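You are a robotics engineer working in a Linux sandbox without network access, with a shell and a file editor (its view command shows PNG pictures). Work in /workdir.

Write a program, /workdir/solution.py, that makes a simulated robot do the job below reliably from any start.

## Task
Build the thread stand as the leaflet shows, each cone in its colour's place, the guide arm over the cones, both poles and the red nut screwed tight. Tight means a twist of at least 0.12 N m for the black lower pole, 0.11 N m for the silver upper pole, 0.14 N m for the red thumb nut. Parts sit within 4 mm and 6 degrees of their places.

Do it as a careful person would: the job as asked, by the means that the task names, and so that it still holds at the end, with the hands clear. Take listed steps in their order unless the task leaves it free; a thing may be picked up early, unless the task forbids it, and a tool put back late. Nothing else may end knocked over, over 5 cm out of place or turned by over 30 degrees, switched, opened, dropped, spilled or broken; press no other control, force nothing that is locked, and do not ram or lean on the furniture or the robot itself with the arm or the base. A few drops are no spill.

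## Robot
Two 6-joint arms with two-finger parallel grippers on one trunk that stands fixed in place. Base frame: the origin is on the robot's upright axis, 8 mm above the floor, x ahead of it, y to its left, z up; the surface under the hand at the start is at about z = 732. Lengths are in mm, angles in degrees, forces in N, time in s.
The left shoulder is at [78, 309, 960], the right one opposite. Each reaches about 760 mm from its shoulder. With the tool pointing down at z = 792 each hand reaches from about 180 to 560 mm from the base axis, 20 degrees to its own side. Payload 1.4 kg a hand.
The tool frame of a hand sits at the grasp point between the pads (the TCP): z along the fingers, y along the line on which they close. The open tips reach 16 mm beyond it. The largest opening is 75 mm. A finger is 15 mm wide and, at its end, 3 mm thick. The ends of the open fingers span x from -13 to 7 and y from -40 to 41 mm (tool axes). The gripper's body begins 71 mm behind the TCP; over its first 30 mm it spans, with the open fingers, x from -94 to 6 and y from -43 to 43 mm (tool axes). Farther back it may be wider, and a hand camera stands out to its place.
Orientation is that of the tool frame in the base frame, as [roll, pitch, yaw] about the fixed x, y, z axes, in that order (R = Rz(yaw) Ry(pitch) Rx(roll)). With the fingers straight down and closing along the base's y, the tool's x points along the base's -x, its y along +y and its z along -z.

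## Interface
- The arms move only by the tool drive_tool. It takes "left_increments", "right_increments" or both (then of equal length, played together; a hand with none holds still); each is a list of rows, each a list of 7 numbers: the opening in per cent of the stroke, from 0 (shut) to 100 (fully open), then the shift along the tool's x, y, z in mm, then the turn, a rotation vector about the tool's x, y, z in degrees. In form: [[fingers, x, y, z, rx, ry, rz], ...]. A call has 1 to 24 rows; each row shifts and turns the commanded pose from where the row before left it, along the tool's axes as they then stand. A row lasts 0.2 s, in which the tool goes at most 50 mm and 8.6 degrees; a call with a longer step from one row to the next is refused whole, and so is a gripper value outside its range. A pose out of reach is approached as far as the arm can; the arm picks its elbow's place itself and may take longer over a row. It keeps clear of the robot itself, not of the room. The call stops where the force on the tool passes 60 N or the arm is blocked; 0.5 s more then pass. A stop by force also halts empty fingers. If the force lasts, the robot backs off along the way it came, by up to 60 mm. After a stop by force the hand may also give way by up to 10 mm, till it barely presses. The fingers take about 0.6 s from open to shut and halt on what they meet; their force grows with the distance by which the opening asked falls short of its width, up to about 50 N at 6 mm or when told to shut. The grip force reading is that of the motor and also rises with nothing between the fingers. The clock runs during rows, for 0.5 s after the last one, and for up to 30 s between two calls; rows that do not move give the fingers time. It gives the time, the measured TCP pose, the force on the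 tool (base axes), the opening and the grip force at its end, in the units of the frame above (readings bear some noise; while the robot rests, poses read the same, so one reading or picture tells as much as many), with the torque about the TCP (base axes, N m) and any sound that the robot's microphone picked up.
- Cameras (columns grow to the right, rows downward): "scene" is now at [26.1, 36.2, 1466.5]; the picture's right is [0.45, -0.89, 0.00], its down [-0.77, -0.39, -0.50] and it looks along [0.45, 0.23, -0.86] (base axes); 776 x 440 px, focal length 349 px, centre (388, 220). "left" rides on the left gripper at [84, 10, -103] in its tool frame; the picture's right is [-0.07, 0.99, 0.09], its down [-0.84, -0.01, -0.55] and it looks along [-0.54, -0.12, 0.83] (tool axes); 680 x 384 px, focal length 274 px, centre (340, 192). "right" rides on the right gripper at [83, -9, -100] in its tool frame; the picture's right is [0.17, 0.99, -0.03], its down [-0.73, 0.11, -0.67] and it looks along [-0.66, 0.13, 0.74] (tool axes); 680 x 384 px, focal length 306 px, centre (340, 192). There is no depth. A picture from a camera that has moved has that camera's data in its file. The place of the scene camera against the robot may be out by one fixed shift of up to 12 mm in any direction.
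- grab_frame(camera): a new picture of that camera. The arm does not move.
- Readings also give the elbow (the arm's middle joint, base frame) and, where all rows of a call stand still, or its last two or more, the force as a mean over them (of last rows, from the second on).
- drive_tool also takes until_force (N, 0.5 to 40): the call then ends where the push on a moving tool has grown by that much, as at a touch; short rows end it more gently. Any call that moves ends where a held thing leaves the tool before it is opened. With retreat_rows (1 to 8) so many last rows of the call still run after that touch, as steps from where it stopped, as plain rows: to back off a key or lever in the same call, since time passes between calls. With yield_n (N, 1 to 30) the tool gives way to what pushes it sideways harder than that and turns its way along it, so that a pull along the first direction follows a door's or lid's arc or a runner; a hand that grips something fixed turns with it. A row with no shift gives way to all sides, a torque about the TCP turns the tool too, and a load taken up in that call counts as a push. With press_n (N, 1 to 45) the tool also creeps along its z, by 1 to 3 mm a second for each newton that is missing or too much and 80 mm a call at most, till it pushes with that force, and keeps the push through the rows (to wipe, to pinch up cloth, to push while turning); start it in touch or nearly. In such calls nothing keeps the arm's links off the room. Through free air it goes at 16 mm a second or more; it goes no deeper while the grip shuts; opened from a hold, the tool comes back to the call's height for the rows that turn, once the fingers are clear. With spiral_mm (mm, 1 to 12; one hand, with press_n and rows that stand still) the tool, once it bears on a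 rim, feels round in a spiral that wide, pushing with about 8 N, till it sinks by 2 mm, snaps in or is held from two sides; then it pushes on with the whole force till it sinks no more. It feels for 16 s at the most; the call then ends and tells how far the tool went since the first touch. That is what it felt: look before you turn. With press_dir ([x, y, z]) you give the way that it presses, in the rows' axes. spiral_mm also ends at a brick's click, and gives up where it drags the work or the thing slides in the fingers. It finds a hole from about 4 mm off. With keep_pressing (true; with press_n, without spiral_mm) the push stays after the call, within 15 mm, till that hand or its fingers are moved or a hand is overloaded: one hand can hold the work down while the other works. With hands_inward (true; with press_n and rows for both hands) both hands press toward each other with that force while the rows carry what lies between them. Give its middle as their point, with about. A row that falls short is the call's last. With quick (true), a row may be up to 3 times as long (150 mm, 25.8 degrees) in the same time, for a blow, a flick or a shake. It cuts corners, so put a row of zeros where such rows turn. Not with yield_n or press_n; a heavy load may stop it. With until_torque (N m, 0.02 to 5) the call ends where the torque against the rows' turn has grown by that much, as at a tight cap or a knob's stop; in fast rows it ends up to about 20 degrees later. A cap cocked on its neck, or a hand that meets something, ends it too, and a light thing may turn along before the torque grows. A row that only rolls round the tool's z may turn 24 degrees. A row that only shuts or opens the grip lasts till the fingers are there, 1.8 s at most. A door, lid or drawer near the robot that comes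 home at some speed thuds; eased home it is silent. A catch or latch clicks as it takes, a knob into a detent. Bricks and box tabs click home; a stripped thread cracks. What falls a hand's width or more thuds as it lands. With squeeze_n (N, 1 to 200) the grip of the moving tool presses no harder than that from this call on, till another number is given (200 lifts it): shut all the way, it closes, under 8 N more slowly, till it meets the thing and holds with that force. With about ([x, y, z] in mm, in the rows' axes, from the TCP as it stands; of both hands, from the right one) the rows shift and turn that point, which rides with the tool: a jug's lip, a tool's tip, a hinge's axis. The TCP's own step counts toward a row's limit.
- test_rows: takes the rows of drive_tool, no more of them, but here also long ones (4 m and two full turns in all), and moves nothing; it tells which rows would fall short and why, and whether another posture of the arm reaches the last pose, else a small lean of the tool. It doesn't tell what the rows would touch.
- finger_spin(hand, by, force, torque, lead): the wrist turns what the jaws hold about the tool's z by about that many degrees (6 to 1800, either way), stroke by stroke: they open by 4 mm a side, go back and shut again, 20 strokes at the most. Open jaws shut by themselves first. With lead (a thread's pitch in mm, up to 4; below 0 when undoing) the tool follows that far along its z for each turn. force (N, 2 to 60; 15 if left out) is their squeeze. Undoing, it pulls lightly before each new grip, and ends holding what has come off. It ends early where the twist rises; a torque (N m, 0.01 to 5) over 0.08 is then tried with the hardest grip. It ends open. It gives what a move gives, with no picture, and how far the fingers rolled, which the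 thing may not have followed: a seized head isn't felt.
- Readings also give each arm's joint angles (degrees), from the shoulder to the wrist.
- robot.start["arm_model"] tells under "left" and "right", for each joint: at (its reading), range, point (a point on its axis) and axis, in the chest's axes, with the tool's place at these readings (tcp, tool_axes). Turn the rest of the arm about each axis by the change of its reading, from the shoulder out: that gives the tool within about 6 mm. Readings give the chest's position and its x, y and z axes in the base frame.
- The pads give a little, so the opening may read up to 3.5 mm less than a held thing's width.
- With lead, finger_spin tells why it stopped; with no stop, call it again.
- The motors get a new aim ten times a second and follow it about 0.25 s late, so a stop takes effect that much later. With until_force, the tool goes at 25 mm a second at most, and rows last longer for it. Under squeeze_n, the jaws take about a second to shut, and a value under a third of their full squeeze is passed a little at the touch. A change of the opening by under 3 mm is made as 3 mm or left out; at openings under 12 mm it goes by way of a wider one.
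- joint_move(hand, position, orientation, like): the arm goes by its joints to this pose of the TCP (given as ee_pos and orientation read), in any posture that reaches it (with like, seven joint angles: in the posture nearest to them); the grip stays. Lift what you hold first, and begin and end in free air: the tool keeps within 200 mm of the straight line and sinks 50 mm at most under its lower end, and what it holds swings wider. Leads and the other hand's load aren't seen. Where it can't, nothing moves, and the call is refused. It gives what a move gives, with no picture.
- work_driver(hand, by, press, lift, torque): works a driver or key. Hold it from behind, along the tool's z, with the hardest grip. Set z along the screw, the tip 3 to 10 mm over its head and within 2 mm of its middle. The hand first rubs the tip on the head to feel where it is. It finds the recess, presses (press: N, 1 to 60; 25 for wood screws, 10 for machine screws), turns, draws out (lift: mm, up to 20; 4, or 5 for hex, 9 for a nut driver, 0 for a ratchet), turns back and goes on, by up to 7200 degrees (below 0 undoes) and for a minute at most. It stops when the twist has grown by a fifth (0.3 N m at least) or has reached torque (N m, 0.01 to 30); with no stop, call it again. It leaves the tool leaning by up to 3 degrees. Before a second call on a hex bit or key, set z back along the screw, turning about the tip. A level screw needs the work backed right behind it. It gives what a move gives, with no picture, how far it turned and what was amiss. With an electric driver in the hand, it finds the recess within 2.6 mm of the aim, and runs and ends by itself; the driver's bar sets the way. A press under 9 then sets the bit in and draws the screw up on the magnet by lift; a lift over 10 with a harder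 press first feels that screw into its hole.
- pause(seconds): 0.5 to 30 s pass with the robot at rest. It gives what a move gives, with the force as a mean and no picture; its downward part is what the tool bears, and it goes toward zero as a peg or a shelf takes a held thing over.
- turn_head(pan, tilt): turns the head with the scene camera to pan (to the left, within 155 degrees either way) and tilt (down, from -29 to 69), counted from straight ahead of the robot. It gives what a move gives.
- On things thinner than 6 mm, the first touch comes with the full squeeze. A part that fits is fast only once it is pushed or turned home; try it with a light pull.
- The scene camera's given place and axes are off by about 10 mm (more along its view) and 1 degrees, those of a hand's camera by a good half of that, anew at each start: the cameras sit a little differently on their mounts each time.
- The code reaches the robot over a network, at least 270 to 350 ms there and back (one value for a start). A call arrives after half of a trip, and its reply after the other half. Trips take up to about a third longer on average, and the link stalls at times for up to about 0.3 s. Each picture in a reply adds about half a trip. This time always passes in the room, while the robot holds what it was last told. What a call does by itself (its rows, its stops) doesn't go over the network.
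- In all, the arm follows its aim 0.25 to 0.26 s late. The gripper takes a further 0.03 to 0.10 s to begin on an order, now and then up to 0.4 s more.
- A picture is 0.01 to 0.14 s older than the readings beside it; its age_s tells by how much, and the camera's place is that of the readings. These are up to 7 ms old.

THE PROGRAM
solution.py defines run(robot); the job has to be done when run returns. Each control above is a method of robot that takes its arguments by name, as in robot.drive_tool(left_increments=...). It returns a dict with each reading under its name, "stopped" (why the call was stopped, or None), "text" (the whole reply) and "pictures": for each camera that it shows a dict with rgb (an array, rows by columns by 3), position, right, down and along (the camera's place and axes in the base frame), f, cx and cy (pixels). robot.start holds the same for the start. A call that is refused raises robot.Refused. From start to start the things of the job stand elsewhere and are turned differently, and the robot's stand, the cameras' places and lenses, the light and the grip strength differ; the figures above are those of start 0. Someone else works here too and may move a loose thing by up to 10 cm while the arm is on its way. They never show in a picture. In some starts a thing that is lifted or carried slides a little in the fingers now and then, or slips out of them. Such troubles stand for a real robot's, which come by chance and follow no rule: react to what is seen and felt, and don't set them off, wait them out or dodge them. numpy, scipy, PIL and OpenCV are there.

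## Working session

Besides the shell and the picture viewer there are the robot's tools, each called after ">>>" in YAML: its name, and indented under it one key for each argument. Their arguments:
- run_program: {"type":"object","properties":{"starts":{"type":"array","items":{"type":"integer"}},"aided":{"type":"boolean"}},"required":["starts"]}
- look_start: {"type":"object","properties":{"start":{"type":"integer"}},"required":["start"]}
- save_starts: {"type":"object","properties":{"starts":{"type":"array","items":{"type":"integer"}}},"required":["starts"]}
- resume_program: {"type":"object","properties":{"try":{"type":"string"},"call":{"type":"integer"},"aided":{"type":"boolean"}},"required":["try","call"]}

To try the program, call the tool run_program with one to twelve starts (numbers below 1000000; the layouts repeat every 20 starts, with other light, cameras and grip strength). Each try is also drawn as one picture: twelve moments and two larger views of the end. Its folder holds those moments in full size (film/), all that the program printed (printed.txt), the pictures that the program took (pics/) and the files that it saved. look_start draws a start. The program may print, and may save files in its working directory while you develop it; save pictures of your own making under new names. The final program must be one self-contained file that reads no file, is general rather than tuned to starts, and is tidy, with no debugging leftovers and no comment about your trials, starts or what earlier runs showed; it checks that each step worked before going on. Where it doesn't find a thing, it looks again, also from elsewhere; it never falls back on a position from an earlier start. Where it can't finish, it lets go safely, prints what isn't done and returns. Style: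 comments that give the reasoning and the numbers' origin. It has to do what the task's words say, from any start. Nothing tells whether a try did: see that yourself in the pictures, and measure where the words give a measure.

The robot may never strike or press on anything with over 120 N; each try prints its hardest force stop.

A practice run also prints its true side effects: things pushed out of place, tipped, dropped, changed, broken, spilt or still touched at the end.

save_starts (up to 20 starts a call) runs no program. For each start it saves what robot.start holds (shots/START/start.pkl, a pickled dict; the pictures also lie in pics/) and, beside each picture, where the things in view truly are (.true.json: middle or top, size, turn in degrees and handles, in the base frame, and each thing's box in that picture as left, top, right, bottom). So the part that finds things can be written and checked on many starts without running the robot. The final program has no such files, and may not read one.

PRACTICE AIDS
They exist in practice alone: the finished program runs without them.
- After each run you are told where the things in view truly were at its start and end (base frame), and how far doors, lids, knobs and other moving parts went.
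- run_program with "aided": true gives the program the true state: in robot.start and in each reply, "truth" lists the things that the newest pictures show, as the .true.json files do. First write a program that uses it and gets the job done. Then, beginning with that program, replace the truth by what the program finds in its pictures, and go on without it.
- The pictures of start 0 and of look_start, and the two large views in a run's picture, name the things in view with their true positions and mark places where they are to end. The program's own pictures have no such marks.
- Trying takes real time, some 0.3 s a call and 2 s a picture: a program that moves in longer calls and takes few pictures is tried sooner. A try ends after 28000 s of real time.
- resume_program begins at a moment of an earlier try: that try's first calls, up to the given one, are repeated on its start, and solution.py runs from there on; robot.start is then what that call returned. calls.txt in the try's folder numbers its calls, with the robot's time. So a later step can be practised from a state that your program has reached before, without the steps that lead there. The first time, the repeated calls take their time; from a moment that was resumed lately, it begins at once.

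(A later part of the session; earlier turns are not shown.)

```bash
cd /workdir && sed -n 330,600p src/e_find.py
```

```text
        P = middles[:, None] + ways[:, None] * along[:, None]
        heights = bed[tuple(np.clip((P - centre + 131) // 2, 0, 130).astype(int).T[:2])].T - radii[0] + radii
        slopes = (heights[:, None, 8:] - heights[:, :8, None]) / (along[8:] - along[:8, None])
        spans = (heights[:, :8, None] - slopes * along[:8, None]).reshape(len(P), -1)
        slope = slopes.reshape(len(P), -1)[np.arange(len(P)), spans.argmax(1)]
        return middles + np.outer(spans.max(1), Z), unit(ways + np.outer(slope, Z))

    places, ways = random.normal(size=(2, 20000, 3)) * (22, 22, 0)
    places, ways = centre + places, unit(ways)
    for width in (3, 2, 1.2, 0.6, 0.3, 0):
        middles, axes = laid(places, ways)
        P = middles[:, None] + axes[:, None] * along[:, None]
        merits = np.mean([rod_merits(view, grey, P, radii) for (view, _), grey in zip(shots, greys)], axis=0)
        if sighting is not None:
            merits *= 0.4 + 0.6 * np.minimum(sighting.changed[pixels_of(sighting, sighting.project(P))].mean(0) * 2, 1)
        best = np.repeat(np.argsort(-merits)[:30], 40)
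        noise = width * random.normal(size=(3, len(best), 3)) * np.outer(np.arange(len(best)) % 40 > 0, (1, 1, 0))
        places, ways = places[best] + noise[0] + 3 * noise[1, :, :1] * ways[best], unit(ways[best] + noise[2] / 50)
    # A spindle's ends are alike. It is easier to right if the far one counts as its top.
    middle, axis = middles[best[0]], axes[best[0]]
    flip = thing.kind == "spindle" and axis @ (unit(level(middle - ROOTS[nearest_hand(middle)])) + Z) < 0
    R = turn(swing(Z, -axis if flip else axis))
    return merits.max(), pose(R, middle - R @ shape.middle * scale)


def likeliest_pose(world, shots, kind, guesses):
    """Of some (pose, whether it leans on something), the one that suits some (view, blockers) best
    once it is fitted to them. Returns the share of its edges that show, the pose, and whether it leans."""
    belief, scale, results = world.belief, world.belief.x[world.size][0], []
    before, shape = (belief.x, belief.P), SHAPES[kind]
    for T, leaning in guesses:
        belief.x, belief.P = before[0].copy(), np.zeros_like(before[1])
        spread = freedom(kind, T, 1 + shape.radius / 8, leaning) * (0.2 if is_fallen_rod(kind, T) else 1)
        thing = world.add(kind, world.table, inv(world.table.pose()) @ T, spread)
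        support = covered = 0.0
        for view, blockers in shots:
            thing.loosen(lying(0.3, height=0))
            world.fit(view, [thing], blockers + [(shape, inv(thing.pose()), scale, thing)])
            support += thing.support / len(shots)
            covered += coverage(world, view, thing) / len(shots)
        # The right face leads by 0.1 to 0.4. A leaning pose can mimic any other, so it has to do clearly better.
        merit = support + covered - 0.12 * leaning + 0.04 * (tilt_of(T) < 5)
        results.append((merit, support, thing.pose(), leaning))
        world.forget(thing)
    belief.x, belief.P = before
    return max(results, key=lambda result: result[0], default=(0, 0, None, False))[1:]


def possible_poses(world, shots, thing):
    """The ways in which a part can rest about where it is believed to be, for likeliest_pose."""
    kind, T, view = thing.kind, thing.pose(), shots[0][0]
    if kind in STEEL:
        merit, fallen = likeliest_rod(world, shots, thing)
        debug(" rod %.2f" % merit)
        return ([(fallen, abs(tilt_of(fallen) - 90) > 1)] * int(merit > 0.5)
                + [(T, False)] * int(tilt_of(T) < 5 and kind != "spindle"))
    blob = cv2.boundingRect(paint(view, bodies_of([thing])).astype(np.uint8))
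    mask = colour_mask(world, view, kind).astype(np.float32) * (kind in COLOURS)
    turns = [turn(Z * heading(T[:3, 0]))] if kind in CARRIERS else resting_turns(kind, True)
    return [(T, True)] + [(T, False) for _, T in best_overlap(world, view, kind, mask, 0 * mask, blob, turns)]


def find_by_change(world, view, kind):
    """White and steel have no colour of their own, so look for their shape in what has changed."""
    known = bodies_of([t for t in world.things if t.kind not in CARRIERS]) + world.robot_bodies()
    unknown = paint(view, known, 2) | ~world.backdrop[1]
    for T in guess_by_patches(world, view, kind, view.changed, unknown, True):
        thing = world.add(kind, world.table, inv(world.table.pose()) @ T, freedom(kind, T, 3))
        # A dropped rod rolls by up to 30 cm; a change much farther off is something else.
        if not is_phantom(world, thing) and (kind not in world.missed or apart(T, world.missed[kind][1])[0] < 450):
            view.camera, thing.sighting = Still(view.camera), view
            return thing
        world.forget(thing)
    return None


def find_one(world, view, kind, fallen=False):
    """Look in a picture for one more thing of a kind; add it to the world if it is there."""
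    vague = kind in CARRIERS or fallen and kind not in COLOURS
    others = [t for t in world.things if t.kind not in CARRIERS or vague or t.kind == "rack" and kind in CONES]
    unknown = paint(view, bodies_of(others) + world.robot_bodies(), 1)
    if kind == "centre" and not fallen:
        guesses = guess_centres(world, view, unknown)
    else:
        guesses = guess_by_patches(world, view, kind, colour_mask(world, view, kind), unknown, fallen)
    for T, leaning in itertools.product(guesses[:5], (False, True)[:1 + fallen]):
        # The rack's board is square, so its holes and block have to tell its front.
        spins = (0, 90, 180, 270) if kind == "rack" else (0,)
        spin = min(spins, key=lambda spin: abs(wrap(heading(T[:3, 1]) + spin)))
        ray = view.camera.pose()[:3, 3] - T[:3, 3]
        T = shifted(T @ pose(turn(Z * spin)), 9 * leaning * unit(ray))
        thing = try_pose(world, view, kind, T, freedom(kind, T, 2 + 0.004 * norm(ray), leaning))
        if thing:
            return thing
    return None


def find_fallen(world, view, kind):
    """The same for a thing that may lie on any face."""
    if kind not in COLOURS and view.changed is not None:
        return find_by_change(world, view, kind) or "pole" in kind and find_on_rack(world, view, kind)
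    return find_one(world, view, kind, fallen=True) or "pole" in kind and find_on_rack(world, view, kind)


def find_leaflet(world, view):
    """Slide the leaflet's pattern of ink and paper over the table behind the foot."""
    ink = on_leaflet([(-130, 232), (-150, 238), (-170, 240), (-185, 240), (135, 60), (150, 65), (172, 65), (185, 60),
                      (145, 35), (175, 35), (-55, 218), (40, 222), (70, 217), (150, 224), (180, 217), (-165, 128),
                      (-140, 122), (-70, 126), (-40, 120)])
    paper = on_leaflet([(u, v) for u in (-195, -95, 10, 95, 205) for v in (272, 95)]
                       + [(60, 308), (120, 308), (190, 308), (-160, 205), (160, 18), (100, 45), (-110, 45),
                          (10, 45), (105, 150), (205, 150), (10, 150)])
    light = cv2.GaussianBlur(tones(world, view)[..., 0], (0, 0), 1.2)
    foot, C, guesses = world.one("foot").pose()[:3, 3], view.camera.pose(), []
    places = foot + np.array(list(itertools.product(range(40, 400, 7), range(-350, 550, 7), [0])))
    for yaw, size in itertools.product(range(-122, -57, 4), np.arange(0.76, 1.07, 0.05)):
        R = turn(Z * yaw)
        dark, bright = (sample(light, view.project(places[:, None] + P @ R.T * size, C)) for P in (ink, paper))
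        contrast = bright.mean(1) - 2 * bright.std(1) - np.maximum(dark, -0.9).mean(1)
        guesses.append((contrast.max(), size, pose(R, level(places[contrast.argmax()]))))
    for _, size, T in sorted(guesses, key=lambda guess: -guess[0])[:3]:
        world.belief.reset(world.leaflet_size, size, [0.025])
        leaflet = world.add("leaflet", world.table, T, lying(8, 3, 2, 0.5))
        if world.fit(view, [leaflet], world.blockers(), lambda t: t.match > 0.75):
            break
        world.forget(leaflet)


def read_colour_order(world, view):
    """The cones from left to right, from step 6 and from the picture of the finished stand.
    None unless one order fits clearly best."""
    leaflet, tone = world.one("leaflet"), tones(world, view)
    printed = {"teal cone": (-0.7, 0.0), "orange cone": (0.6, -0.5), "cream cone": (0.05, -0.2)}
    misfits = dict.fromkeys(itertools.permutations(CONES), 0.0)
    for spots in ([(-77.5, 164), (-53.5, 160), (-30.5, 156)], [(34.5, 46), (54.5, 42.5), (72, 39)]):
        P = leaflet.point(on_leaflet(spots))
        uv = np.round(view.project(P)).astype(int)
        if (view.inside(uv) & world.visible(P, view.camera.pose()[:3, 3], world.blockers(), leaflet)).all():
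            for order in misfits:
                misfits[order] += np.sum((tone[uv[:, 1], uv[:, 0], 1:] - [printed[cone] for cone in order]) ** 2)
    first, second = sorted(misfits, key=misfits.get)[:2]
    return first if misfits[second] - misfits[first] > 0.2 else None


def find_on_rack(world, view, kind):
    """The poles mirror the rack, so there they show by their edges rather than their colour.
    They stand behind its block, one on either side."""
    rack = world.one("rack")
    if rack is None:
        return None
    others = paint(view, bodies_of([t for t in world.things if t is not rack]), 2)
    trials = [trial(world, view, kind, pose(p=rack.point([x, 63, RACK_TOP])), lying(11), others) for x in (-43, 43)]
    support, T = max(trials, key=lambda result: result[0])
    return try_pose(world, view, kind, T, lying(4), others) if support > 0.65 else None


def find_missing(world, view):
    """Add whatever of the kit isn't known yet and shows in this picture. Steel that was missed is left
    to a closer search, since wood grain can pass for it."""
    for kind, count in KIT.items():
        sought = kind != "spindle" and not (kind in STEEL and kind in world.missed)
        while sought and len(world.all(kind)) < count:
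            thing = (find_on_rack if "pole" in kind else find_one)(world, view, kind)
            if thing is None:
                break
            if kind == "rack":
                for place in RACK_SPINDLES:
                    world.add("spindle", thing, pose(p=place), lying(0.2, tilt=0.4))
        if kind == "foot" and world.one("foot") and not world.one("leaflet") and view.camera.parent is world.head:
            find_leaflet(world, view)


def refit(world, view, thing):
    """Try whether the picture agrees clearly better if the thing has moved a little.
    In a hand it may have slid farther; to believe that takes a still better fit."""
    before, match, support = world.belief.P, thing.match, thing.support
    held = isinstance(thing.parent, Arm)

    def better(t):
        # Between the fingers it is too dark to go by colour.
        likely = plausible if t.parent is world.table else has_colour
        return t.support > support + gain and (held or t.match > 0.7 and likely(world, view, t))

    for width, gain in ((1, 0.15), (2.7, 0.3))[:1 + (held and support < 0.65)]:
        world.belief.P = before.copy()
        thing.loosen(width * thing.leeway())
        if world.fit(view, [thing], world.blockers(), better):
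            thing.absorb()
            return True
    world.belief.P, thing.match, thing.support = before, match, support
    return False


def relocate(world, view, carrier):
    """Look all over a picture for the foot or the rack; what stands on it goes along."""
    family = [t for t in world.things if t.root() is carrier]
    world.things = [t for t in world.things if t not in family]
    twin = find_one(world, view, carrier.kind)
    if twin:
        carrier.put(world.table, twin.relative(), lying(2, 1))
        world.forget(twin)
    world.things = family + world.things


def follow_stand(world, view):
    """A push or a twist can slide the foot, which by then is partly hidden. Try whether it and the parts
    that sit fast on it agree better with a picture if they have moved as a whole."""
    belief, foot, fits = world.belief, world.one("foot"), []
    parts = [t for t in world.things if t.parent is foot and t.kind not in ("guide arm", "eyelet")]
    homes = [shifted(t.home, Z * (t.local - t.home)[2, 3] * (t.kind in THREADS)) for t in parts]
    before, places = (belief.x, belief.P), [t.local for t in parts]
    for thing, home in zip(parts, homes):
        thing.local = home
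    blockers = world.blockers()
    shown = [t for t in [foot, *parts] if world.outline(view, t, blockers)]
    for width in (0.05, 1, 2.5) if foot in shown else ():
        belief.x, belief.P = before[0].copy(), np.zeros_like(before[1])
        foot.loosen(width * lying(3, 4, 0))
        world.fit(view, shown, blockers)
        fits.append((np.mean([t.support for t in shown + [foot] * 2]), foot.relative()))
    belief.x, belief.P = before
    support, T = max(fits, key=lambda fit: fit[0], default=(0, None))
    # A stand at rest gains up to 0.03 by the freedom, one that has slid by 2 mm more than 0.1.
    if support > 0.8 and support > fits[0][0] + 0.06:
        debug("stand moved", apart(foot.relative(), T), "%.2f>%.2f" % (fits[0][0], support))
        foot.put(world.table, T, lying(1, 0.7))
        for thing in parts:
            thing.loosen(0.3 * thing.leeway())
    else:
        for thing, place in zip(parts, places):
            thing.local = place


def fit_swing(world, view, guide):
    """Find how far the guide arm has swung on its pole: roughly by its green, then by its edges."""
    def swung(angle):
        guide.local = turned(guide.home, Z * angle, apply(guide.home, guide.axis))
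        return coverage(world, view, guide)

    world.belief.reset(guide.index, 0, np.zeros(6))
    swung(max(range(-180, 180, 3), key=swung))
    guide.loosen(0.6 * guide.leeway())
    return bool(world.fit(view, [guide], world.blockers()))


def in_plain_view(view, thing):
    """Whether most of a thing shows, and from above. At a grazing angle, things merge with those behind."""
    return thing.shown > 0.5 and unit(view.camera.pose()[:3, 3] - thing.point(thing.shape.middle))[2] > 0.33


def keep_up(world, view):
    """Track the known things in a picture. One that doesn't match is looked for close by. A loose
    one is forgotten if its colour has gone too: someone has moved it, or it never was there."""
    if view.camera.parent is world.head and any(t.built for t in world.things):
        follow_stand(world, view)
    found = world.track(view)
    for thing in list(world.things):
        if thing.match is None or thing.shown < 0.3:
            continue
        if isinstance(thing.parent, Arm):
            if (found or thing.parent is view.camera.parent) and thing.support < 0.85 and refit(world, view, thing):
                found.append(thing)
        elif found and thing not in found and (thing.parent is not world.table or in_plain_view(view, thing)):
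            if refit(world, view, thing):
                found.append(thing)
            elif thing.kind in ("foot", "rack"):
                relocate(world, view, thing)
            elif thing.parent is world.table and not has_colour(world, view, thing):
                world.miss(thing)
    return found
```

```bash
cd /workdir && sed -n '/^class Thing/,/^class [A-Z][a-z]*Zzz/p' src/c_kin.py | head -120; cat src/h_plan.py
```

```text
class Thing(Frame):
    """A part of the kit: on the table, on another part or in a hand."""

    def __init__(self, kind, size, parent, local, spread):
        super().__init__(parent, local, spread)
        self.kind, self.shape, self.size = kind, SHAPES[kind], size
        self.axis = np.array([*{"guide arm": GUIDE_HUB, "foot": FOOT_STUD}.get(kind, (0, 0)), 0.0])     # where it mates
        self.shown = 0.0        # share of its edges that the last picture should have shown
        self.match = None       # share of those that it did show; None if out of sight
        self.support = 0.0      # the same with its faint edges counted in
        self.steady = False     # a hand's camera has seen it since it last moved
        self.examined = False   # and the face that it rests on has been checked
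        self.sighting = None    # the head's picture in which it turned up
        self.built = False
        self.home = local       # where it was last put, on its parent
        self.twist = None       # N m to which it has been screwed tight

    def scale(self):
        return self.belief.x[self.size][0]

    def relative(self):
        T = super().relative()
        if isinstance(self.parent, Thing):
            T[:3, 3] *= self.scale()
        return T

    def root(self):
        return self.parent.root() if isinstance(self.parent, Thing) else self

    def point(self, local):
        return apply(self.pose(), np.multiply(local, self.scale()))

    def put(self, parent, local, spread):
        self.parent, self.local, self.steady, self.examined, self.sighting = parent, local, False, False, None
        if isinstance(parent, Thing):
            self.local = pose(local[:3, :3], local[:3, 3] / self.scale())
        self.home = self.local
        self.belief.reset(self.index, 0, spread)

    def loosen(self, spread):
        self.belief.loosen(self.index, spread)

    def absorb(self):
        """Take the filter's correction into the pose, so that the next one is small again."""
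        self.local = nudged(self.local, self.belief.x[self.index])
        self.belief.x[self.index] = 0

    def doubt(self, pivot, shift, tilt):
        """Independent errors of the pose, as columns: shifts, and turns about a pivot in the parent's frame."""
        errors = np.diag(np.r_[shift, tilt].astype(float))
        errors[:3, 3:] = np.cross(np.diag(tilt) * RAD, self.relative()[:3, 3] - pivot).T
        return errors

    def leeway(self):
        """How it may have moved unnoticed. In a hand it slides down or pivots between the pads;
        on a pin or in a hole it rocks. The guide arm swings and droops, but keeps its height, as a tight part does."""
        if isinstance(self.parent, Arm):
            slide = np.r_[3 * self.parent.pose()[2, :3], 0, 0, 0]
            return np.c_[self.doubt(Z * 8, (1.2, 0.2, 1.2), (0.5, 4, 0.5)), slide]
        if isinstance(self.parent, Thing):
            pivot = apply(self.relative(), self.axis)
            if self.kind == "guide arm":
                return self.doubt(pivot, (0.5, 0.5, 0.2), (1.5, 0.5, 5))
            return self.doubt(pivot, (0.5, 0.5, 1.5 if self.twist is None else 0.1), (1.5, 1.5, 0))
        return np.diag(lying(3, 4 * (self.spread()[5] > 0)))

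    def spread(self):
        return np.sqrt(np.maximum(self.belief.P[self.index, self.index], 0))


class Finger:
    """Rides on the tool; its outline in a picture shows where the camera sits on the hand."""
    size, kind = None, "finger"

    def __init__(self, arm, side):
        self.arm, self.side, self.shape, self.twists = arm, side, FINGERS[side], arm.twists

    def pose(self):
        return self.arm.pose() @ pose(p=Y * self.side * self.arm.gap / 2)

    def scale(self):
        return 1.0


def lying(shift, spin=0.0, height=0.1, tilt=0.0):
    """Standard deviations for a thing that rests on a level face."""
    return np.array([shift, shift, height, tilt, tilt, spin])


# ----------------------------------------------------------------------------
# Choosing grips. The stand is too far and too high for fingers that point straight
# down, so they lean forward. They always close level, across the part's axis.
# ----------------------------------------------------------------------------
class Grip:
    """How a kind of part is held. places: where on its axis the pads may take it, and how far
    behind their tips (low parts get the very tips); lift: what frees it from where it stands."""

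    def __init__(self, places, width, squeeze, lift=30.0):
        self.places, self.width, self.squeeze, self.lift = places, width, squeeze, lift
        self.gap = min(STROKE, width + 18)


HARD = 200      # as a squeeze: no limit, which gives about 50 N
GRIPS = {
    "lower pole": Grip([(95, 11), (65, 11), (30, 11)], 16.5, HARD),
    "upper pole": Grip([(70, 11), (45, 11), (22, 11)], 15.0, HARD),
    "spindle": Grip([(60, 11), (85, 11), (25, 11)], 7.4, HARD, lift=55), "dish": Grip([(9, 0)], 20.2, 40),
    "centre": Grip([(12, 0), (20, 0), (20, 7)], 35.0, 30), "guide arm": Grip([(9.5, 0)], 20.6, 50),
    "nut": Grip([(8, 0), (13, 3.5)], 28.5, 26), "eyelet": Grip([(9.5, 0), (12.5, 3.5)], 13.8, 25),
    "foot": Grip([(FOOT_TOP + 5.5, 0)], 23.0, HARD, lift=0), **{cone: Grip([(76, 9)], 46.0, 25) for cone in CONES},
}
YAWS = np.array(sorted(range(-100, 101, 10), key=abs))      # from the arm's own direction
PITCHES = sorted({*range(-180, 180, 6), 45, 51, 56})    # finer where the arm reaches farthest
BEST_PITCH = 36     # leaves the wrist mid-range over the stand and the camera a good view


def tool_at(point, yaw, pitch, bite, floor=0.0):
    """The tool pose that has a point between the pads, bite behind the tips, which stay off the floor.
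    At the very tips it is the lower corner of a leaning pad that holds."""
    R = tool_turn(yaw, pitch)
    T = pose(R, point - R @ (0 if bite else pitch / 12, 0, 15 - bite))
    return shifted(T, Z * max(0.0, floor + 1.5 - apply(T, TIP_CORNERS)[:, 2].min()))


class Hold(NamedTuple):
    """A hand's place on a part; pitch counts from the part's axis, side from the guide arm's bar."""
    hand: str
    height: float
    bite: float
    pitch: float
    side: float = None

    def tool(self, thing, T, yaw, lean=0.0):
        """The tool pose with the part at T, its axis leaning by lean toward the hand's heading yaw."""
        floor = (thing.shape.cloud @ T[2, :3]).min() * thing.scale() + T[2, 3]
        point = apply(T, (thing.axis + Z * self.height) * thing.scale())
        return tool_at(point, yaw, wrap(self.pitch - lean), self.bite, floor)


class Seat:
    """Where a part goes: its axis meets the point `at` of the thing `on`, and from there it sinks
    by depth, the last mm of that (thread) by being screwed."""

    def __init__(self, kind, on, at, depth, thread=0.0):
        self.kind, self.on, self.at = kind, on, at
        self.depth, self.free = depth * on.scale(), (depth - thread) * on.scale()
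        self.friction = [0.08]      # N m that the arm reads while the part turns freely

    def entry(self):
        return self.on.point(self.at)

    def pose(self, thing, sunk):
        """The pose of the part when it has sunk so far; it heads as the foot does."""
        R = self.on.root().pose()[:3, :3]
        return pose(R, self.entry() - Z * sunk - R @ thing.axis * thing.scale())


def backed_off(T):
    """Where the hand waits before it takes a part and after it has let go."""
    return shifted(T, Z * 12 - 45 * T[:3, 2])


def access_cost(room, T, gap, lift, limit=np.inf):
    """How awkward it is to reach a tool pose from behind and to go straight up from it; inf if it can't be
    done or is above limit. A stretched arm strays, so a straight elbow counts."""
    arm, poses = room.arm, [backed_off(T), T, shifted(T, Z * lift)]
    cost = abs(wrap(yaw_of(T) - heading(T[:3, 3] - arm.root))) / 4
    q = arm.solve(T) if cost < limit else None
    if joint_room(q) < 0:
        return np.inf
    least = min(joint_room(q), *(joint_room(arm.solve(P)) for P in poses[::2]))
    cost += 1.2 * max(0, 15 - least) + 0.6 * max(0, 60 - q[2])
    clear = room.around(q, gap, 20) if least >= 0 and cost < limit else 0
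    if clear > 3.5 and cost + 3 * (20 - clear) < limit:
        clear = room.along(poses, gap, clear)
    return cost + 3 * (20 - clear) if clear > 3.5 else np.inf


def fits_hand(thing, T, tool):
    """Whether the part at T stays clear of the palm and the camera."""
    P = apply(T, thing.shape.cloud * thing.scale())
    return all(shape.distance(apply(inv(B), P)).min() > 5 for shape, B, _ in hand_bodies(tool, 0)[2:])


FALLEN = 35     # degrees; a part that is tilted less only leans on something


def on_its_side(T):
    return FALLEN < tilt_of(T) < 180 - FALLEN


def stances(T, root):
    """(yaw, lean): the headings from which level jaws can take a part at T, and how far it leans that way."""
    axis, spin = T[:3, 2], heading(T[:3, 0])
    if on_its_side(T):
        return [(heading(axis), tilt_of(T)), (heading(axis) + 180, -tilt_of(T))]
    axes = [(yaw, turn(-Z * yaw) @ axis) for yaw in spin + np.round(heading(T[:3, 3] - root) - spin, -1) + YAWS]
    return [(yaw, np.arctan2(ahead, up) / RAD) for yaw, (ahead, aside, up) in axes if abs(aside) < np.sin(11 * RAD)]


class Stop:
    """A pose in which a part rests, with (cost, yaw, lean) for each Hold that a hand can have on it there."""

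    def __init__(self, world, thing, T, lift, only=None, reserved=()):
        self.pose, self.ways, grip = T, {}, GRIPS[thing.kind]
        for hand in (hand for hand in HANDS if norm(level(T[:3, 3] - ROOTS[hand])) < 820):
            room = Room(world, hand, [thing], True, reserved)
            for (yaw, lean), place, pitch in itertools.product(stances(T, ROOTS[hand]), grip.places, PITCHES):
                side = round(yaw - heading(T[:3, 0])) % 360 if thing.kind == "guide arm" else None
                hold = Hold(hand, *place, pitch, side)
                upright = abs(lean) < FALLEN
                if -45 < wrap(pitch - lean) < 85 and (hold.bite or upright) and (only is None or hold in only):
                    # A hold that has come to nothing more than once gives way to others.
                    tries = sum(kind == thing.kind and old[:2] == hold[:2] and abs(old.pitch - pitch) < 10
                                for kind, old in world.tried)
                    extra = 4 * grip.places.index(place) + abs(pitch - BEST_PITCH) / 4 * upright + 8 * max(0, tries - 1)
                    tool, limit = hold.tool(thing, T, yaw, lean), self.ways.get(hold, [np.inf])[0] - extra
                    cost = access_cost(room, tool, grip.gap, lift, limit)
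                    if cost < limit and fits_hand(thing, T, tool):
                        self.ways[hold] = cost + extra, yaw, lean
        self.cost = min((way[0] for way in self.ways.values()), default=np.inf)


class Carry(NamedTuple):
    cost: float
    hold: Hold
    source: Stop
    target: Stop


def easiest_carry(source, target):
    costs = {hold: way[0] + target.ways[hold][0] for hold, way in source.ways.items() if hold in target.ways}
    hold = min(costs, key=costs.get, default=None)
    return Carry(costs.get(hold, np.inf), hold, source, target)


def free_poses(world, thing, R):
    """Roomy poses on the table: between the arms, and close in front of each, where its wrist turns farthest.
    R is the part's turn as the nearer arm sees it."""
    others = KDTree(np.vstack([t.point(t.shape.cloud)[:, :2] for t in world.things if t is not thing]))
    own, options = thing.shape.cloud[::len(thing.shape.cloud) // 80 + 1] * thing.scale(), []
    for spot in itertools.product(range(250, 600, 20), range(-400, 620, 20), [world.table_z()]):
        if max(depth_in(patch, spot) for patch in world.table_patches) > 25 + thing.shape.radius:
            away = turn(Z * heading(spot - ROOTS[nearest_hand(spot)]))
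            T = shifted(resting_pose(thing.kind, away @ R, thing.scale()), spot)
            room = others.query(apply(T, own)[:, :2])[0].min()
            options += [(min(room, 70), T)] * int(room > 18)
    best = {np.argmax([room - 0.35 * norm(T[:2, 3] - wish) for room, T in options])
            for wish in ((380, 0), (300, 0), (470, 0), (320, 300), (320, -300)) if options}
    return [options[i][1] for i in best]


def table_stops(world, thing, tilts, only=None, reserved=()):
    """Stops on the bare table, with the part's top tilted so far away from the arm or toward it."""
    return [Stop(world, thing, T, 30, only, reserved) for tilt in tilts
            for spin in ((0, -90, 90, 180) if thing.kind == "guide arm" else (0, 180) if tilt % 180 else (0,))
            for T in free_poses(world, thing, turn(Z * spin) @ turn(Y * tilt))]


def rests(thing):
    """The tilts at which a part may be put down. One that stands on its head is righted by way of lying.
    The wrist can't quite lay it flat from there, but it sinks onto its side from 14 degrees short."""
    tilt, upright = tilt_of(thing.pose()), [0] * (thing.kind != "spindle")
    if thing.kind not in FALLEN_TILTS or (tilt < FALLEN and upright):
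        return upright
    flat = FALLEN_TILTS[thing.kind][-1]
    return upright + ([flat, flat + 14, 180] if tilt > 180 - FALLEN else [flat])


def plan_carry(world, thing, goal, detours=True):
    """The first Carry on the easiest way to a goal Stop, with the cost of the whole way (inf if there is none).
    Where no one hold suits both ends, the part is set down on the table and taken anew."""
    source = Stop(world, thing, thing.pose(), GRIPS[thing.kind].lift)
    direct = easiest_carry(source, goal)
    detour = 90 if "pole" in thing.kind else 40     # a pole left standing by itself may topple
    if not detours or direct.cost <= source.cost + goal.cost + detour:
        return direct
    stops = table_stops(world, thing, rests(thing))
    best = {stop: easiest_carry(stop, goal) for stop in [source, *stops]}
    for _, a, b in itertools.product(range(3), best, stops):
        first = easiest_carry(a, b)
        if first.cost + detour + best[b].cost < best[a].cost:
            best[a] = first._replace(cost=first.cost + detour + best[b].cost)
    return best[source]


def plan_strokes(world, thing):
    """(Hold, first yaw, last yaw) of the widest clockwise stroke on a part that is screwed."""
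    grip, T, best = GRIPS[thing.kind], thing.pose(), (-np.inf, None)
    for hand in HANDS:
        room = Room(world, hand, [thing], close_work=True)
        for pitch, place in itertools.product(range(0, 85, 6), grip.places[:2]):
            hold, run = Hold(hand, *place, pitch), []
            for yaw in heading(T[:3, 3] - room.arm.root) + np.arange(-50, 51, 10):
                tool = hold.tool(thing, shifted(T, -Z * 4), yaw)      # it sinks as it is screwed
                q = room.arm.solve(tool)
                free = (joint_room(q) > 5 and room.around(q, grip.gap, 12) > 10 and fits_hand(thing, T, tool)
                        and joint_room(room.arm.solve(backed_off(shifted(tool, Z * 6)))) > 1)
                run = run + [(yaw, q[2])] if free else []
                merit = len(run) - abs(pitch - BEST_PITCH) / 20 - max(0, 60 - min([60] + [e for _, e in run])) / 7
                if len(run) > 2 and merit > best[0]:
                    best = merit, (hold, run[-1][0], run[0][0])
    if best[1] is None:
        raise Trouble("no hand can turn the %s" % thing.kind)
    return best[1]


def plan_pinch(world, guide, swing_by):
    """(hand, tool pose) at which shutting fingers swing the guide arm so far, or as far as they open."""
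    rooms = {hand: Room(world, hand, close_work=True) for hand in HANDS}
    for limit in (14, 9, 5):
        T = turned(guide.pose(), Z * np.clip(swing_by, -limit, limit), guide.point(guide.axis))
        pinches = [(hand, tool_at(apply(T, at), heading(T[:3, 0]) + spin + back, pitch, 6))
                   for at, spin in (((0, -8, 2), 90), ((-70, -36.8, 2), 0), ((70, -36.8, 2), 0))
                   for hand, back, pitch in itertools.product(HANDS, (0, 180), (24, 36, 48))]
        costs = [access_cost(rooms[hand], tool, STROKE, 10) for hand, tool in pinches]
        if min(costs) < np.inf:
            debug(" pinch", limit, np.argmin(costs) // 12, "%.0f" % min(costs))
            return pinches[np.argmin(costs)]
    raise NoWay("no hand can swing the guide arm")
```

```bash
cd /workdir && sed -n '/^class Rig/,$p' src/f_motion.py; grep -n -i "eyelet\|spindle" src/b_shapes.py; ls runs; cat runs/035_start515/printed.txt; ls runs/035_start515 runs/035_start515/pics | tail -30
```

```text
class Rig:
    """The robot's controls, with every reply and picture passed on to the world."""

    def __init__(self, robot):
        self.robot, self.reply, self.world = robot, robot.start, World(robot.start)
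        self.arms = self.world.arms
        self.opening = {hand: arm.gap for hand, arm in self.arms.items()}       # as last asked, in mm
        self.aims, self.holds = {}, {}

    def call(self, control, **arguments):
        try:
            self.reply = getattr(self.robot, control)(**arguments)
        except self.robot.Refused as refusal:
            raise Trouble("%s was refused: %s" % (control, refusal))
        for hand, arm in self.arms.items():
            arm.moved_to(read_pose(self.reply, hand))
            arm.gap = self.reply[hand + "_finger_gap"]
        return self.reply["stopped"]

    def picture(self, camera):
        return self.world.view(camera, self.robot.grab_frame(camera=camera)["pictures"][camera])

    def look(self, camera):
        view = self.picture(camera)
        view.found = keep_up(self.world, view)
        if view.found:
            find_missing(self.world, view)
        return view

    def rows(self, hand, angles):
        """The rows that lead through a series of joint readings."""
        poses, opening = [link_frames(hand, q)[6] for q in angles], min(100.0, 100 * self.opening[hand] / STROKE)
        steps = [inv(A) @ B for A, B in zip(poses, poses[1:])]
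        return np.round([[opening, *step[:3, 3], *turn_of(step[:3, :3])] for step in steps], 3).tolist()

    def play(self, hand, rows, **options):
        for first in range(0, len(rows), 24):
            if self.call("drive_tool", **{hand + "_increments": rows[first:first + 24]}, **options):
                break
        return self.reply["stopped"]

    def go(self, hand, T):
        """Take the tool to a pose by a free way. A narrow one is taken at half the speed, so as not to cut corners."""
        arm = self.arms[hand]
        goal = arm.solve(T)
        if joint_room(goal) < -2:
            raise NoWay("out of the %s arm's reach" % hand)
        room = Room(self.world, hand)
        for pace in (1.0, 0.5):
            path = room.route(arm.q, goal, 22 * pace)
            if path:
                break
        else:
            raise NoWay("no free way for the %s arm" % hand)
        angles = [self.aims.pop(hand, arm.q), arm.q]
        for a, b in zip(path, path[1:]):
            fine = [link_frames(hand, q)[6] for q in np.linspace(a, b, 9)]
            steps = 8 / pace * max(np.max(np.divide(apart(A, B), (40, 8))) for A, B in zip(fine, fine[1:]))
            angles += list(np.linspace(a, b, int(steps) + 2)[1:])
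        if self.play(hand, self.rows(hand, angles)):
            raise Trouble("the %s arm was stopped: %s" % (hand, self.reply["stopped"]))

    def line(self, hand, *goals, step=12.0, touching=False, **options):
        """Take the tool straight through some poses, step mm in a row. Returns why it was stopped, if it was.
        The soft arm presses with about 1.3 N for each mm that its aim lies beyond what it touches, so with
        touching that aim is remembered, and the next move begins by taking it back."""
        arm = self.arms[hand]
        angles = [self.aims.get(hand, arm.solve(arm.pose()))]
        for A, B in zip((arm.pose(angles[0]), *goals), goals):
            count = int(np.max(np.divide(apart(A, B), (step, min(1.5 * step, 7.5))))) + 1
            angles += [arm.solve(between(A, B, share)) for share in np.linspace(0, 1, count + 1)[1:]]
        if min(map(joint_room, angles[1:])) < min(-3, joint_room(arm.q) - 1):
            raise Trouble("out of the %s arm's reach" % hand)
        if self.aims.pop(hand, None) is not None or touching:
            arm.strain()
        if not self.play(hand, self.rows(hand, angles), **options) and touching:
            self.aims[hand] = angles[-1]
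        return self.reply["stopped"]

    def relax(self, hand):
        """Stop pressing, or the hand would spring forward as it lets go."""
        if hand in self.aims:
            self.line(hand, self.arms[hand].pose())

    def settle(self, hand, T, within=0.7, height=1.2):
        """Friction leaves the tool about a millimetre off its command, and a joint that breaks
        free overshoots, so add a part of what is missing until it is close, sideways and in height."""
        for _ in range(8):
            now = self.arms[hand].pose()
            if norm((T[:3, 3] - now[:3, 3]) / (within, within, height)) < 1 and apart(now, T)[1] < 1:
                break
            if self.line(hand, between(now, T, 0.7)):
                raise Trouble("the %s hand is blocked" % hand)

    def fingers(self, hand, opening, **options):
        self.opening[hand] = opening
        self.play(hand, [[min(100.0, 100 * opening / STROKE), 0, 0, 0, 0, 0, 0]], **options)
        return self.arms[hand].gap

    def park(self, hand):
        if apart(self.arms[hand].pose(), PARKED[hand])[0] > 60:
            self.go(hand, PARKED[hand])

    def viewpoint(self, hand, point, yaw, pitch, distance):
        """The tool pose from which the hand's camera has a point well in its picture."""
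        R = tool_turn(yaw, pitch)
        return pose(R, point - R @ (self.world.cameras[hand].relative()[:3, 3] + distance * SIGHT))
69:RACK_SPINDLES = [(x, -2.3, 7.5) for x in (-71.7, -23.9, 23.9)]
75:SPINDLE_LENGTH, EYELET_STEM = 104.5, 4.3
76:SPINDLE_REST, CENTRE_REST, CONE_REST = 3.4, 36.0, 22.8      # heights over the foot's underside, once built
95:                 [(4.3, RACK_TOP, x, -69.2) for x, _, _ in RACK_SPINDLES],
130:    "eyelet": lathe([(3.8, 0, 3.8, 4.3), (6.9, 4.3, 6.9, 13.0)], [1], [(6.9, 4.3), (6.9, 13.0)],
134:    "spindle": lathe([(3.7, 0, 3.7, SPINDLE_LENGTH)], [0], [], [(3.7, 0.6), (3.7, SPINDLE_LENGTH - 0.6)]),
141:STEEL = ("spindle", "upper pole")
018_start127
018_start129
018_start133
018_start134
018_start135
018_start137
018_start147
018_start167
019_start119
019_start120
019_start129
019_start133
019_start134
019_start135
019_start136
019_start137
019_start167
019_start7
027_start129
027_start134
027_start136
027_start137
027_start200
027_start202
027_start204
027_start7
028_start301
028_start302
028_start303
028_start304
028_start305
028_start306
028_start308
028_start310
028_start311
028_start312
030_start407
030_start409
030_start413
030_start414
030_start415
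030_start416
030_start419
030_start420
034_start481
034_start482
034_start483
034_start485
034_start486
034_start490
035_start507
035_start509
035_start513
035_start514
035_start515
035_start516
035_start517
035_start518
035_start519
035_start520
Trying again: the right arm was stopped: stopped in row 18 (right hand): the held thing left the tool; the commanded pose is now the measured one
Trying again: the eyelet sits beside its seat
Trying again: the eyelet sits beside its seat
Trying again: the eyelet has turned in the fingers
The thread stand is built. Tightened to: lower pole 0.55 N m, nut 0.48 N m, upper pole 0.47 N m.
925_left.json
925_left.png
926_right.json
926_right.png
927_scene.json
927_scene.png
931_left.json
931_left.png
933_left.json
933_left.png
941_left.json
941_left.png
949_left.json
949_left.png
955_left.json
955_left.png
961_left.json
961_left.png
967_left.json
967_left.png
973_left.json
973_left.png
979_left.json
979_left.png
985_left.json
985_left.png
991_left.json
991_left.png
996_left.json
996_left.png
```

```bash
cd /workdir && cat f.sh build.sh; cat full.py | head -150; cat rr.py; ls runs/035_start515 | head; sed -n 1,3p runs/035_start515/calls.txt | cut -c1-200
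```

```text
#!/bin/bash
# f.sh [args of full.go]
cd /workdir; cat src/[a-y]_*.py > core.py; echo "import sys; sys.path.insert(0,'/workdir')
import full
def run(robot): full.go(robot,$1)" > solution.py; python3 -c "import full"; python3 -m pyflakes core.py 2>/dev/null | grep -v "'trace'\|'debug'"
#!/bin/bash
# build.sh: the self-contained solution, without the practice log lines
cd /workdir; cat src/[a-y]_*.py > core.py; grep -vE '^\s*(debug|trace)\(' core.py > solution.py; python3 -c "import solution"; python3 -m pyflakes solution.py 2>/dev/null; awk 'length>120' solution.py; wc -l solution.py
"""practice wrapper round core.build: log, overlays, checkpoints"""
import sys; sys.path.insert(0,'/workdir')
from dv import *
from rec import Rec
import core,traceback,builtins
S={}
def debug(*a):
    print(S['rig'].robot.n,*a,file=S['f'],flush=True)
def trace(rig,h,tag,thing,seat):
    r=rig.reply;extra=[l for l in r['text'].split('\n') if not l.startswith(('left','right','chest','head','t:')) and l.strip()]
    debug('  ',tag,turn(-Z*yaw_of(rig.arms[h].pose()))@(thing.point(thing.axis)-seat.entry()),'m %.2f'%(thing.match or 0),'F',r[h+'_force'],r[h+'_finger_gap'])
core.trace=trace;core.debug=debug;core.print=lambda *a:debug('!!',*a)
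_ku=core.keep_up
def ku(w,v):
    before=list(w.things);f=_ku(w,v)
    if S:
        cv2.imwrite(f"d/o{S['rig'].robot.n:04d}.jpg",overlay(w,v),[1,88])
        gone=[(t.kind,t.pose()[:2,3].round().tolist()) for t in before if t not in w.things]
        if gone or not f: debug('forgot',gone,'found',len(f))
    return f
core.keep_up=ku
_rf=core.refit
def rf(w,v,t):
    A=t.pose();m=t.support;ok=_rf(w,v,t)
    if ok and S and (t.parent is not w.table or apart(A,t.pose())[0]>4): debug('refit',t.kind,'%.1f mm %.1f deg'%apart(A,t.pose()),'%.2f>%.2f'%(m,t.support))
    return ok
core.refit=rf
_call=Rig.call
def call(self,c,**k):
    s=_call(self,c,**k);extra=[l for l in self.reply['text'].split('\n') if not l.startswith(('left','right','chest','head','t:')) and l.strip()]
    if extra: debug('  >',' | '.join(extra)[:160])
    return s
Rig.call=call
def ck(name):
    rig=S['rig'];robot=rig.robot;rig.robot=None;pickle.dump((robot.n,rig,S['res']),open(f'd/ck_{robot.n}.pkl','wb'));rig.robot=robot
    debug('== done',name,'t=%.0f'%rig.reply['t'],'real %.0f cpu %.0f'%(time.time()-S['t0'],time.process_time()))
class Enough(Exception): pass
def memo(f):
    def g(rig,*a,**k):
        i=S['i'];S['i']+=1
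        if i<len(S['res']): return S['res'][i]
        if i>=S['upto']: raise Enough
        r=f(rig,*a,**k);S['res'].append(r)
        if i==0: debug(r,[(k,len(rig.world.all(k))) for k in KIT if len(rig.world.all(k))!=KIT[k]],'foot',rig.world.one('foot').pose()[:3,3],'size',rig.world.belief.x[rig.world.size])
        ck('%d %s'%(i,' '.join(getattr(x,'__name__',None) or getattr(x,'kind','') for x in a[:2])));return r
    return g
core.persist=memo(core.persist)
def start(robot,path=None,upto=99):
    if path:
        n,rig,res=pickle.load(open(path,'rb'));rig.robot=Rec(robot,n)
        for t in rig.world.things: t.shape=SHAPES[t.kind]
    else: rig=Rig(Rec(robot));res=[]
    S.update(rig=rig,res=res,i=0,f=open('d/out.txt','w'),t0=time.time(),upto=upto);return rig
def go(robot,path=None,upto=99):
    rig=start(robot,path,upto)
    try:
        for _ in build(rig): pass
        debug('BUILT');print('built')
    except Enough: pass
    except Exception as e: debug('FAILED',traceback.format_exc()[-900:]);print('failed',S['i'],repr(e)[:150])
    try: clear_hands(rig,True);overlook(rig)
    except Exception as e: debug('END',repr(e))
    ck('end')
# forced slips, for practice: DROPS = step numbers in which the first carry loses its part
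DROPS=set();RND=[None]
_play=Rig.play;_take=core.take;_go=Rig.go
def take(rig,thing,carry):
    _take(rig,thing,carry)
    if S['i']-1 in DROPS: DROPS.discard(S['i']-1);S['armed']=carry.hold.hand
def go_(self,hand,T):
    S['going']=True
    try: return _go(self,hand,T)
    finally: S['going']=False
def play(self,hand,rows,**o):
    if S.get('armed')==hand and S.get('going') and self.world.held(hand):
        S['armed']=None
        RND[0]=np.random.default_rng(self.robot.n+int(self.reply['t']*10))
        k=max(1,int(len(rows)*RND[0].uniform(0.15,0.9)));_play(self,hand,rows[:k]+[[min(100,self.arms[hand].gap/0.75+35)]+r[1:] for r in rows[k:k+1]+[[0]*7]*2]);_play(self,hand,[[0]*7])
        t=self.world.held(hand);debug('DROP',t.kind,t.pose()[:3,3]-Z*self.world.table_z());return 'dropped'
    return _play(self,hand,rows,**o)
core.take=take;Rig.play=play;Rig.go=go_
HOVER=set()
def trace2(rig,h,tag,thing,seat):
    trace(rig,h,tag,thing,seat)
    if tag=='hover' and S['i']-1 in HOVER:
        HOVER.discard(S['i']-1);o=min(100,rig.arms[h].gap/0.75+20)
        _play(rig,h,[[o]+[0]*6]*3);_play(rig,h,[[0]*7]);debug('!! DROP at hover',thing.kind,rig.arms[h].gap)
core.trace=trace2
def drops(robot,steps,upto=99,path=None,hover=()):
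    HOVER.update(hover);DROPS.update(steps);go(robot,path,upto)
"""replay a logged run from a checkpoint with the present code; hooks may watch"""
import sys;sys.path[:0]=['/workdir']
import os,full,core,mock
from dv import *
def rerun(d,n,stop=1e9):
    os.makedirs('/tmp/rr/d',exist_ok=True);os.chdir('/tmp/rr')
    M=mock.Mock(d);M.i=[i for i,l in enumerate(M.L) if l[0]==n][-1];M.L=[l for l in M.L if l[0]<=stop]
    import re;full.DROPS.clear();full.S['armed']=None;step=0
    for l in open(f'/workdir/runs/{d}/d/out.txt'):
        m=re.match(r'\d+ == done (\d+)',l);step=int(m[1])+1 if m else step
        if ' DROP ' in l: full.DROPS.add(step)
    try: full.go(M,f'/workdir/runs/{d}/d/ck_{n}.pkl')
    except mock.Done as e: print('done',e)
    os.chdir('/workdir');return full.S['rig']
calls.txt
film
film.png
pics
printed.txt
solution.py
1 3.8 s drive_tool
2 7.2 s drive_tool
3 7.7 s grab_frame
```

```bash
cd /workdir && grep -n -i "stop\|left the" runs/035_start515/calls.txt | head; wc -l runs/035_start515/calls.txt; ls runs/035_start515/pics/*.png | sed 's/.*\///;s/.png//' | sort -n | tail -130 | tr '\n' ' '; cat mont.py
```

```text
1415 runs/035_start515/calls.txt
1032_left 1038_left 1043_left 1049_left 1054_left 1060_scene 1062_left 1066_left 1076_scene 1078_left 1082_left 1091_scene 1092_scene 1095_left 1097_left 1112_left 1119_left 1125_left 1131_left 1137_scene 1138_left 1145_scene 1146_left 1158_scene 1161_right 1163_right 1165_right 1177_scene 1178_scene 1180_right 1182_right 1184_right 1187_right 1189_right 1191_right 1200_right 1201_left 1203_right 1209_right 1210_left 1213_right 1214_left 1217_scene 1220_right 1222_right 1224_right 1231_right 1237_right 1240_left 1242_left 1244_left 1247_left 1249_left 1251_left 1259_left 1260_right 1262_left 1269_left 1270_right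 1273_left 1274_right 1279_scene 1283_left 1285_left 1287_left 1301_left 1302_right 1304_left 1311_left 1312_right 1315_left 1316_right 1319_scene 1320_scene 1323_left 1325_left 1327_left 1329_left 1331_left 1333_left 1335_left 1343_left 1344_right 1346_left 1351_left 1352_right 1354_scene 1355_left 1356_right 1358_left 1363_left 1364_right 1366_scene 1367_left 1368_right 1370_left 1375_left 1376_right 1379_left 1380_right 1383_scene 1384_scene 1387_left 1389_left 1391_left 1393_left 1395_left 1397_left 1399_left 1411_left 1412_right 1414_left 1421_left 1422_right 1424_scene 1425_left 1426_right 1430_scene 1431_scene 1434_left 1435_right 1437_left 1442_left 1443_right 1446_left 1447_right 1448_scene 1452_left 1454_left 1468_scene import sys,cv2,numpy as np
# mont.py out cols scale files...
out,cols,sc=sys.argv[1],int(sys.argv[2]),float(sys.argv[3]); ims=[]
for f in sys.argv[4:]:
    crop=None
    if '@' in f: f,c=f.split('@'); crop=[int(v) for v in c.split(',')]
    import glob; f=sorted(glob.glob(f))[0]; im=cv2.imread(f)
    if crop: im=im[crop[1]:crop[3],crop[0]:crop[2]]
    im=cv2.resize(im,None,fx=sc,fy=sc,interpolation=cv2.INTER_CUBIC if sc>1 else cv2.INTER_AREA)
    cv2.putText(im,f.split('/')[-1][:-4],(4,14),0,0.45,(0,255,255),1); ims.append(im)
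H=max(i.shape[0] for i in ims);W=max(i.shape[1] for i in ims)
M=np.zeros((H*-(-len(ims)//cols),W*cols,3),np.uint8)
for k,im in enumerate(ims): M[k//cols*H:k//cols*H+im.shape[0],k%cols*W:k%cols*W+im.shape[1]]=im
cv2.imwrite(out,M)
```

```bash
cd /workdir && P=runs/035_start515/pics; python3 mont.py m.png 3 0.8 $P/1283_left.png $P/1285_left.png $P/1287_left.png $P/1301_left.png $P/1302_right.png $P/1311_left.png $P/1315_left.png $P/1316_right.png $P/1323_left.png $P/1335_left.png $P/1343_left.png $P/1344_right.png
```

```text
(no output)
```

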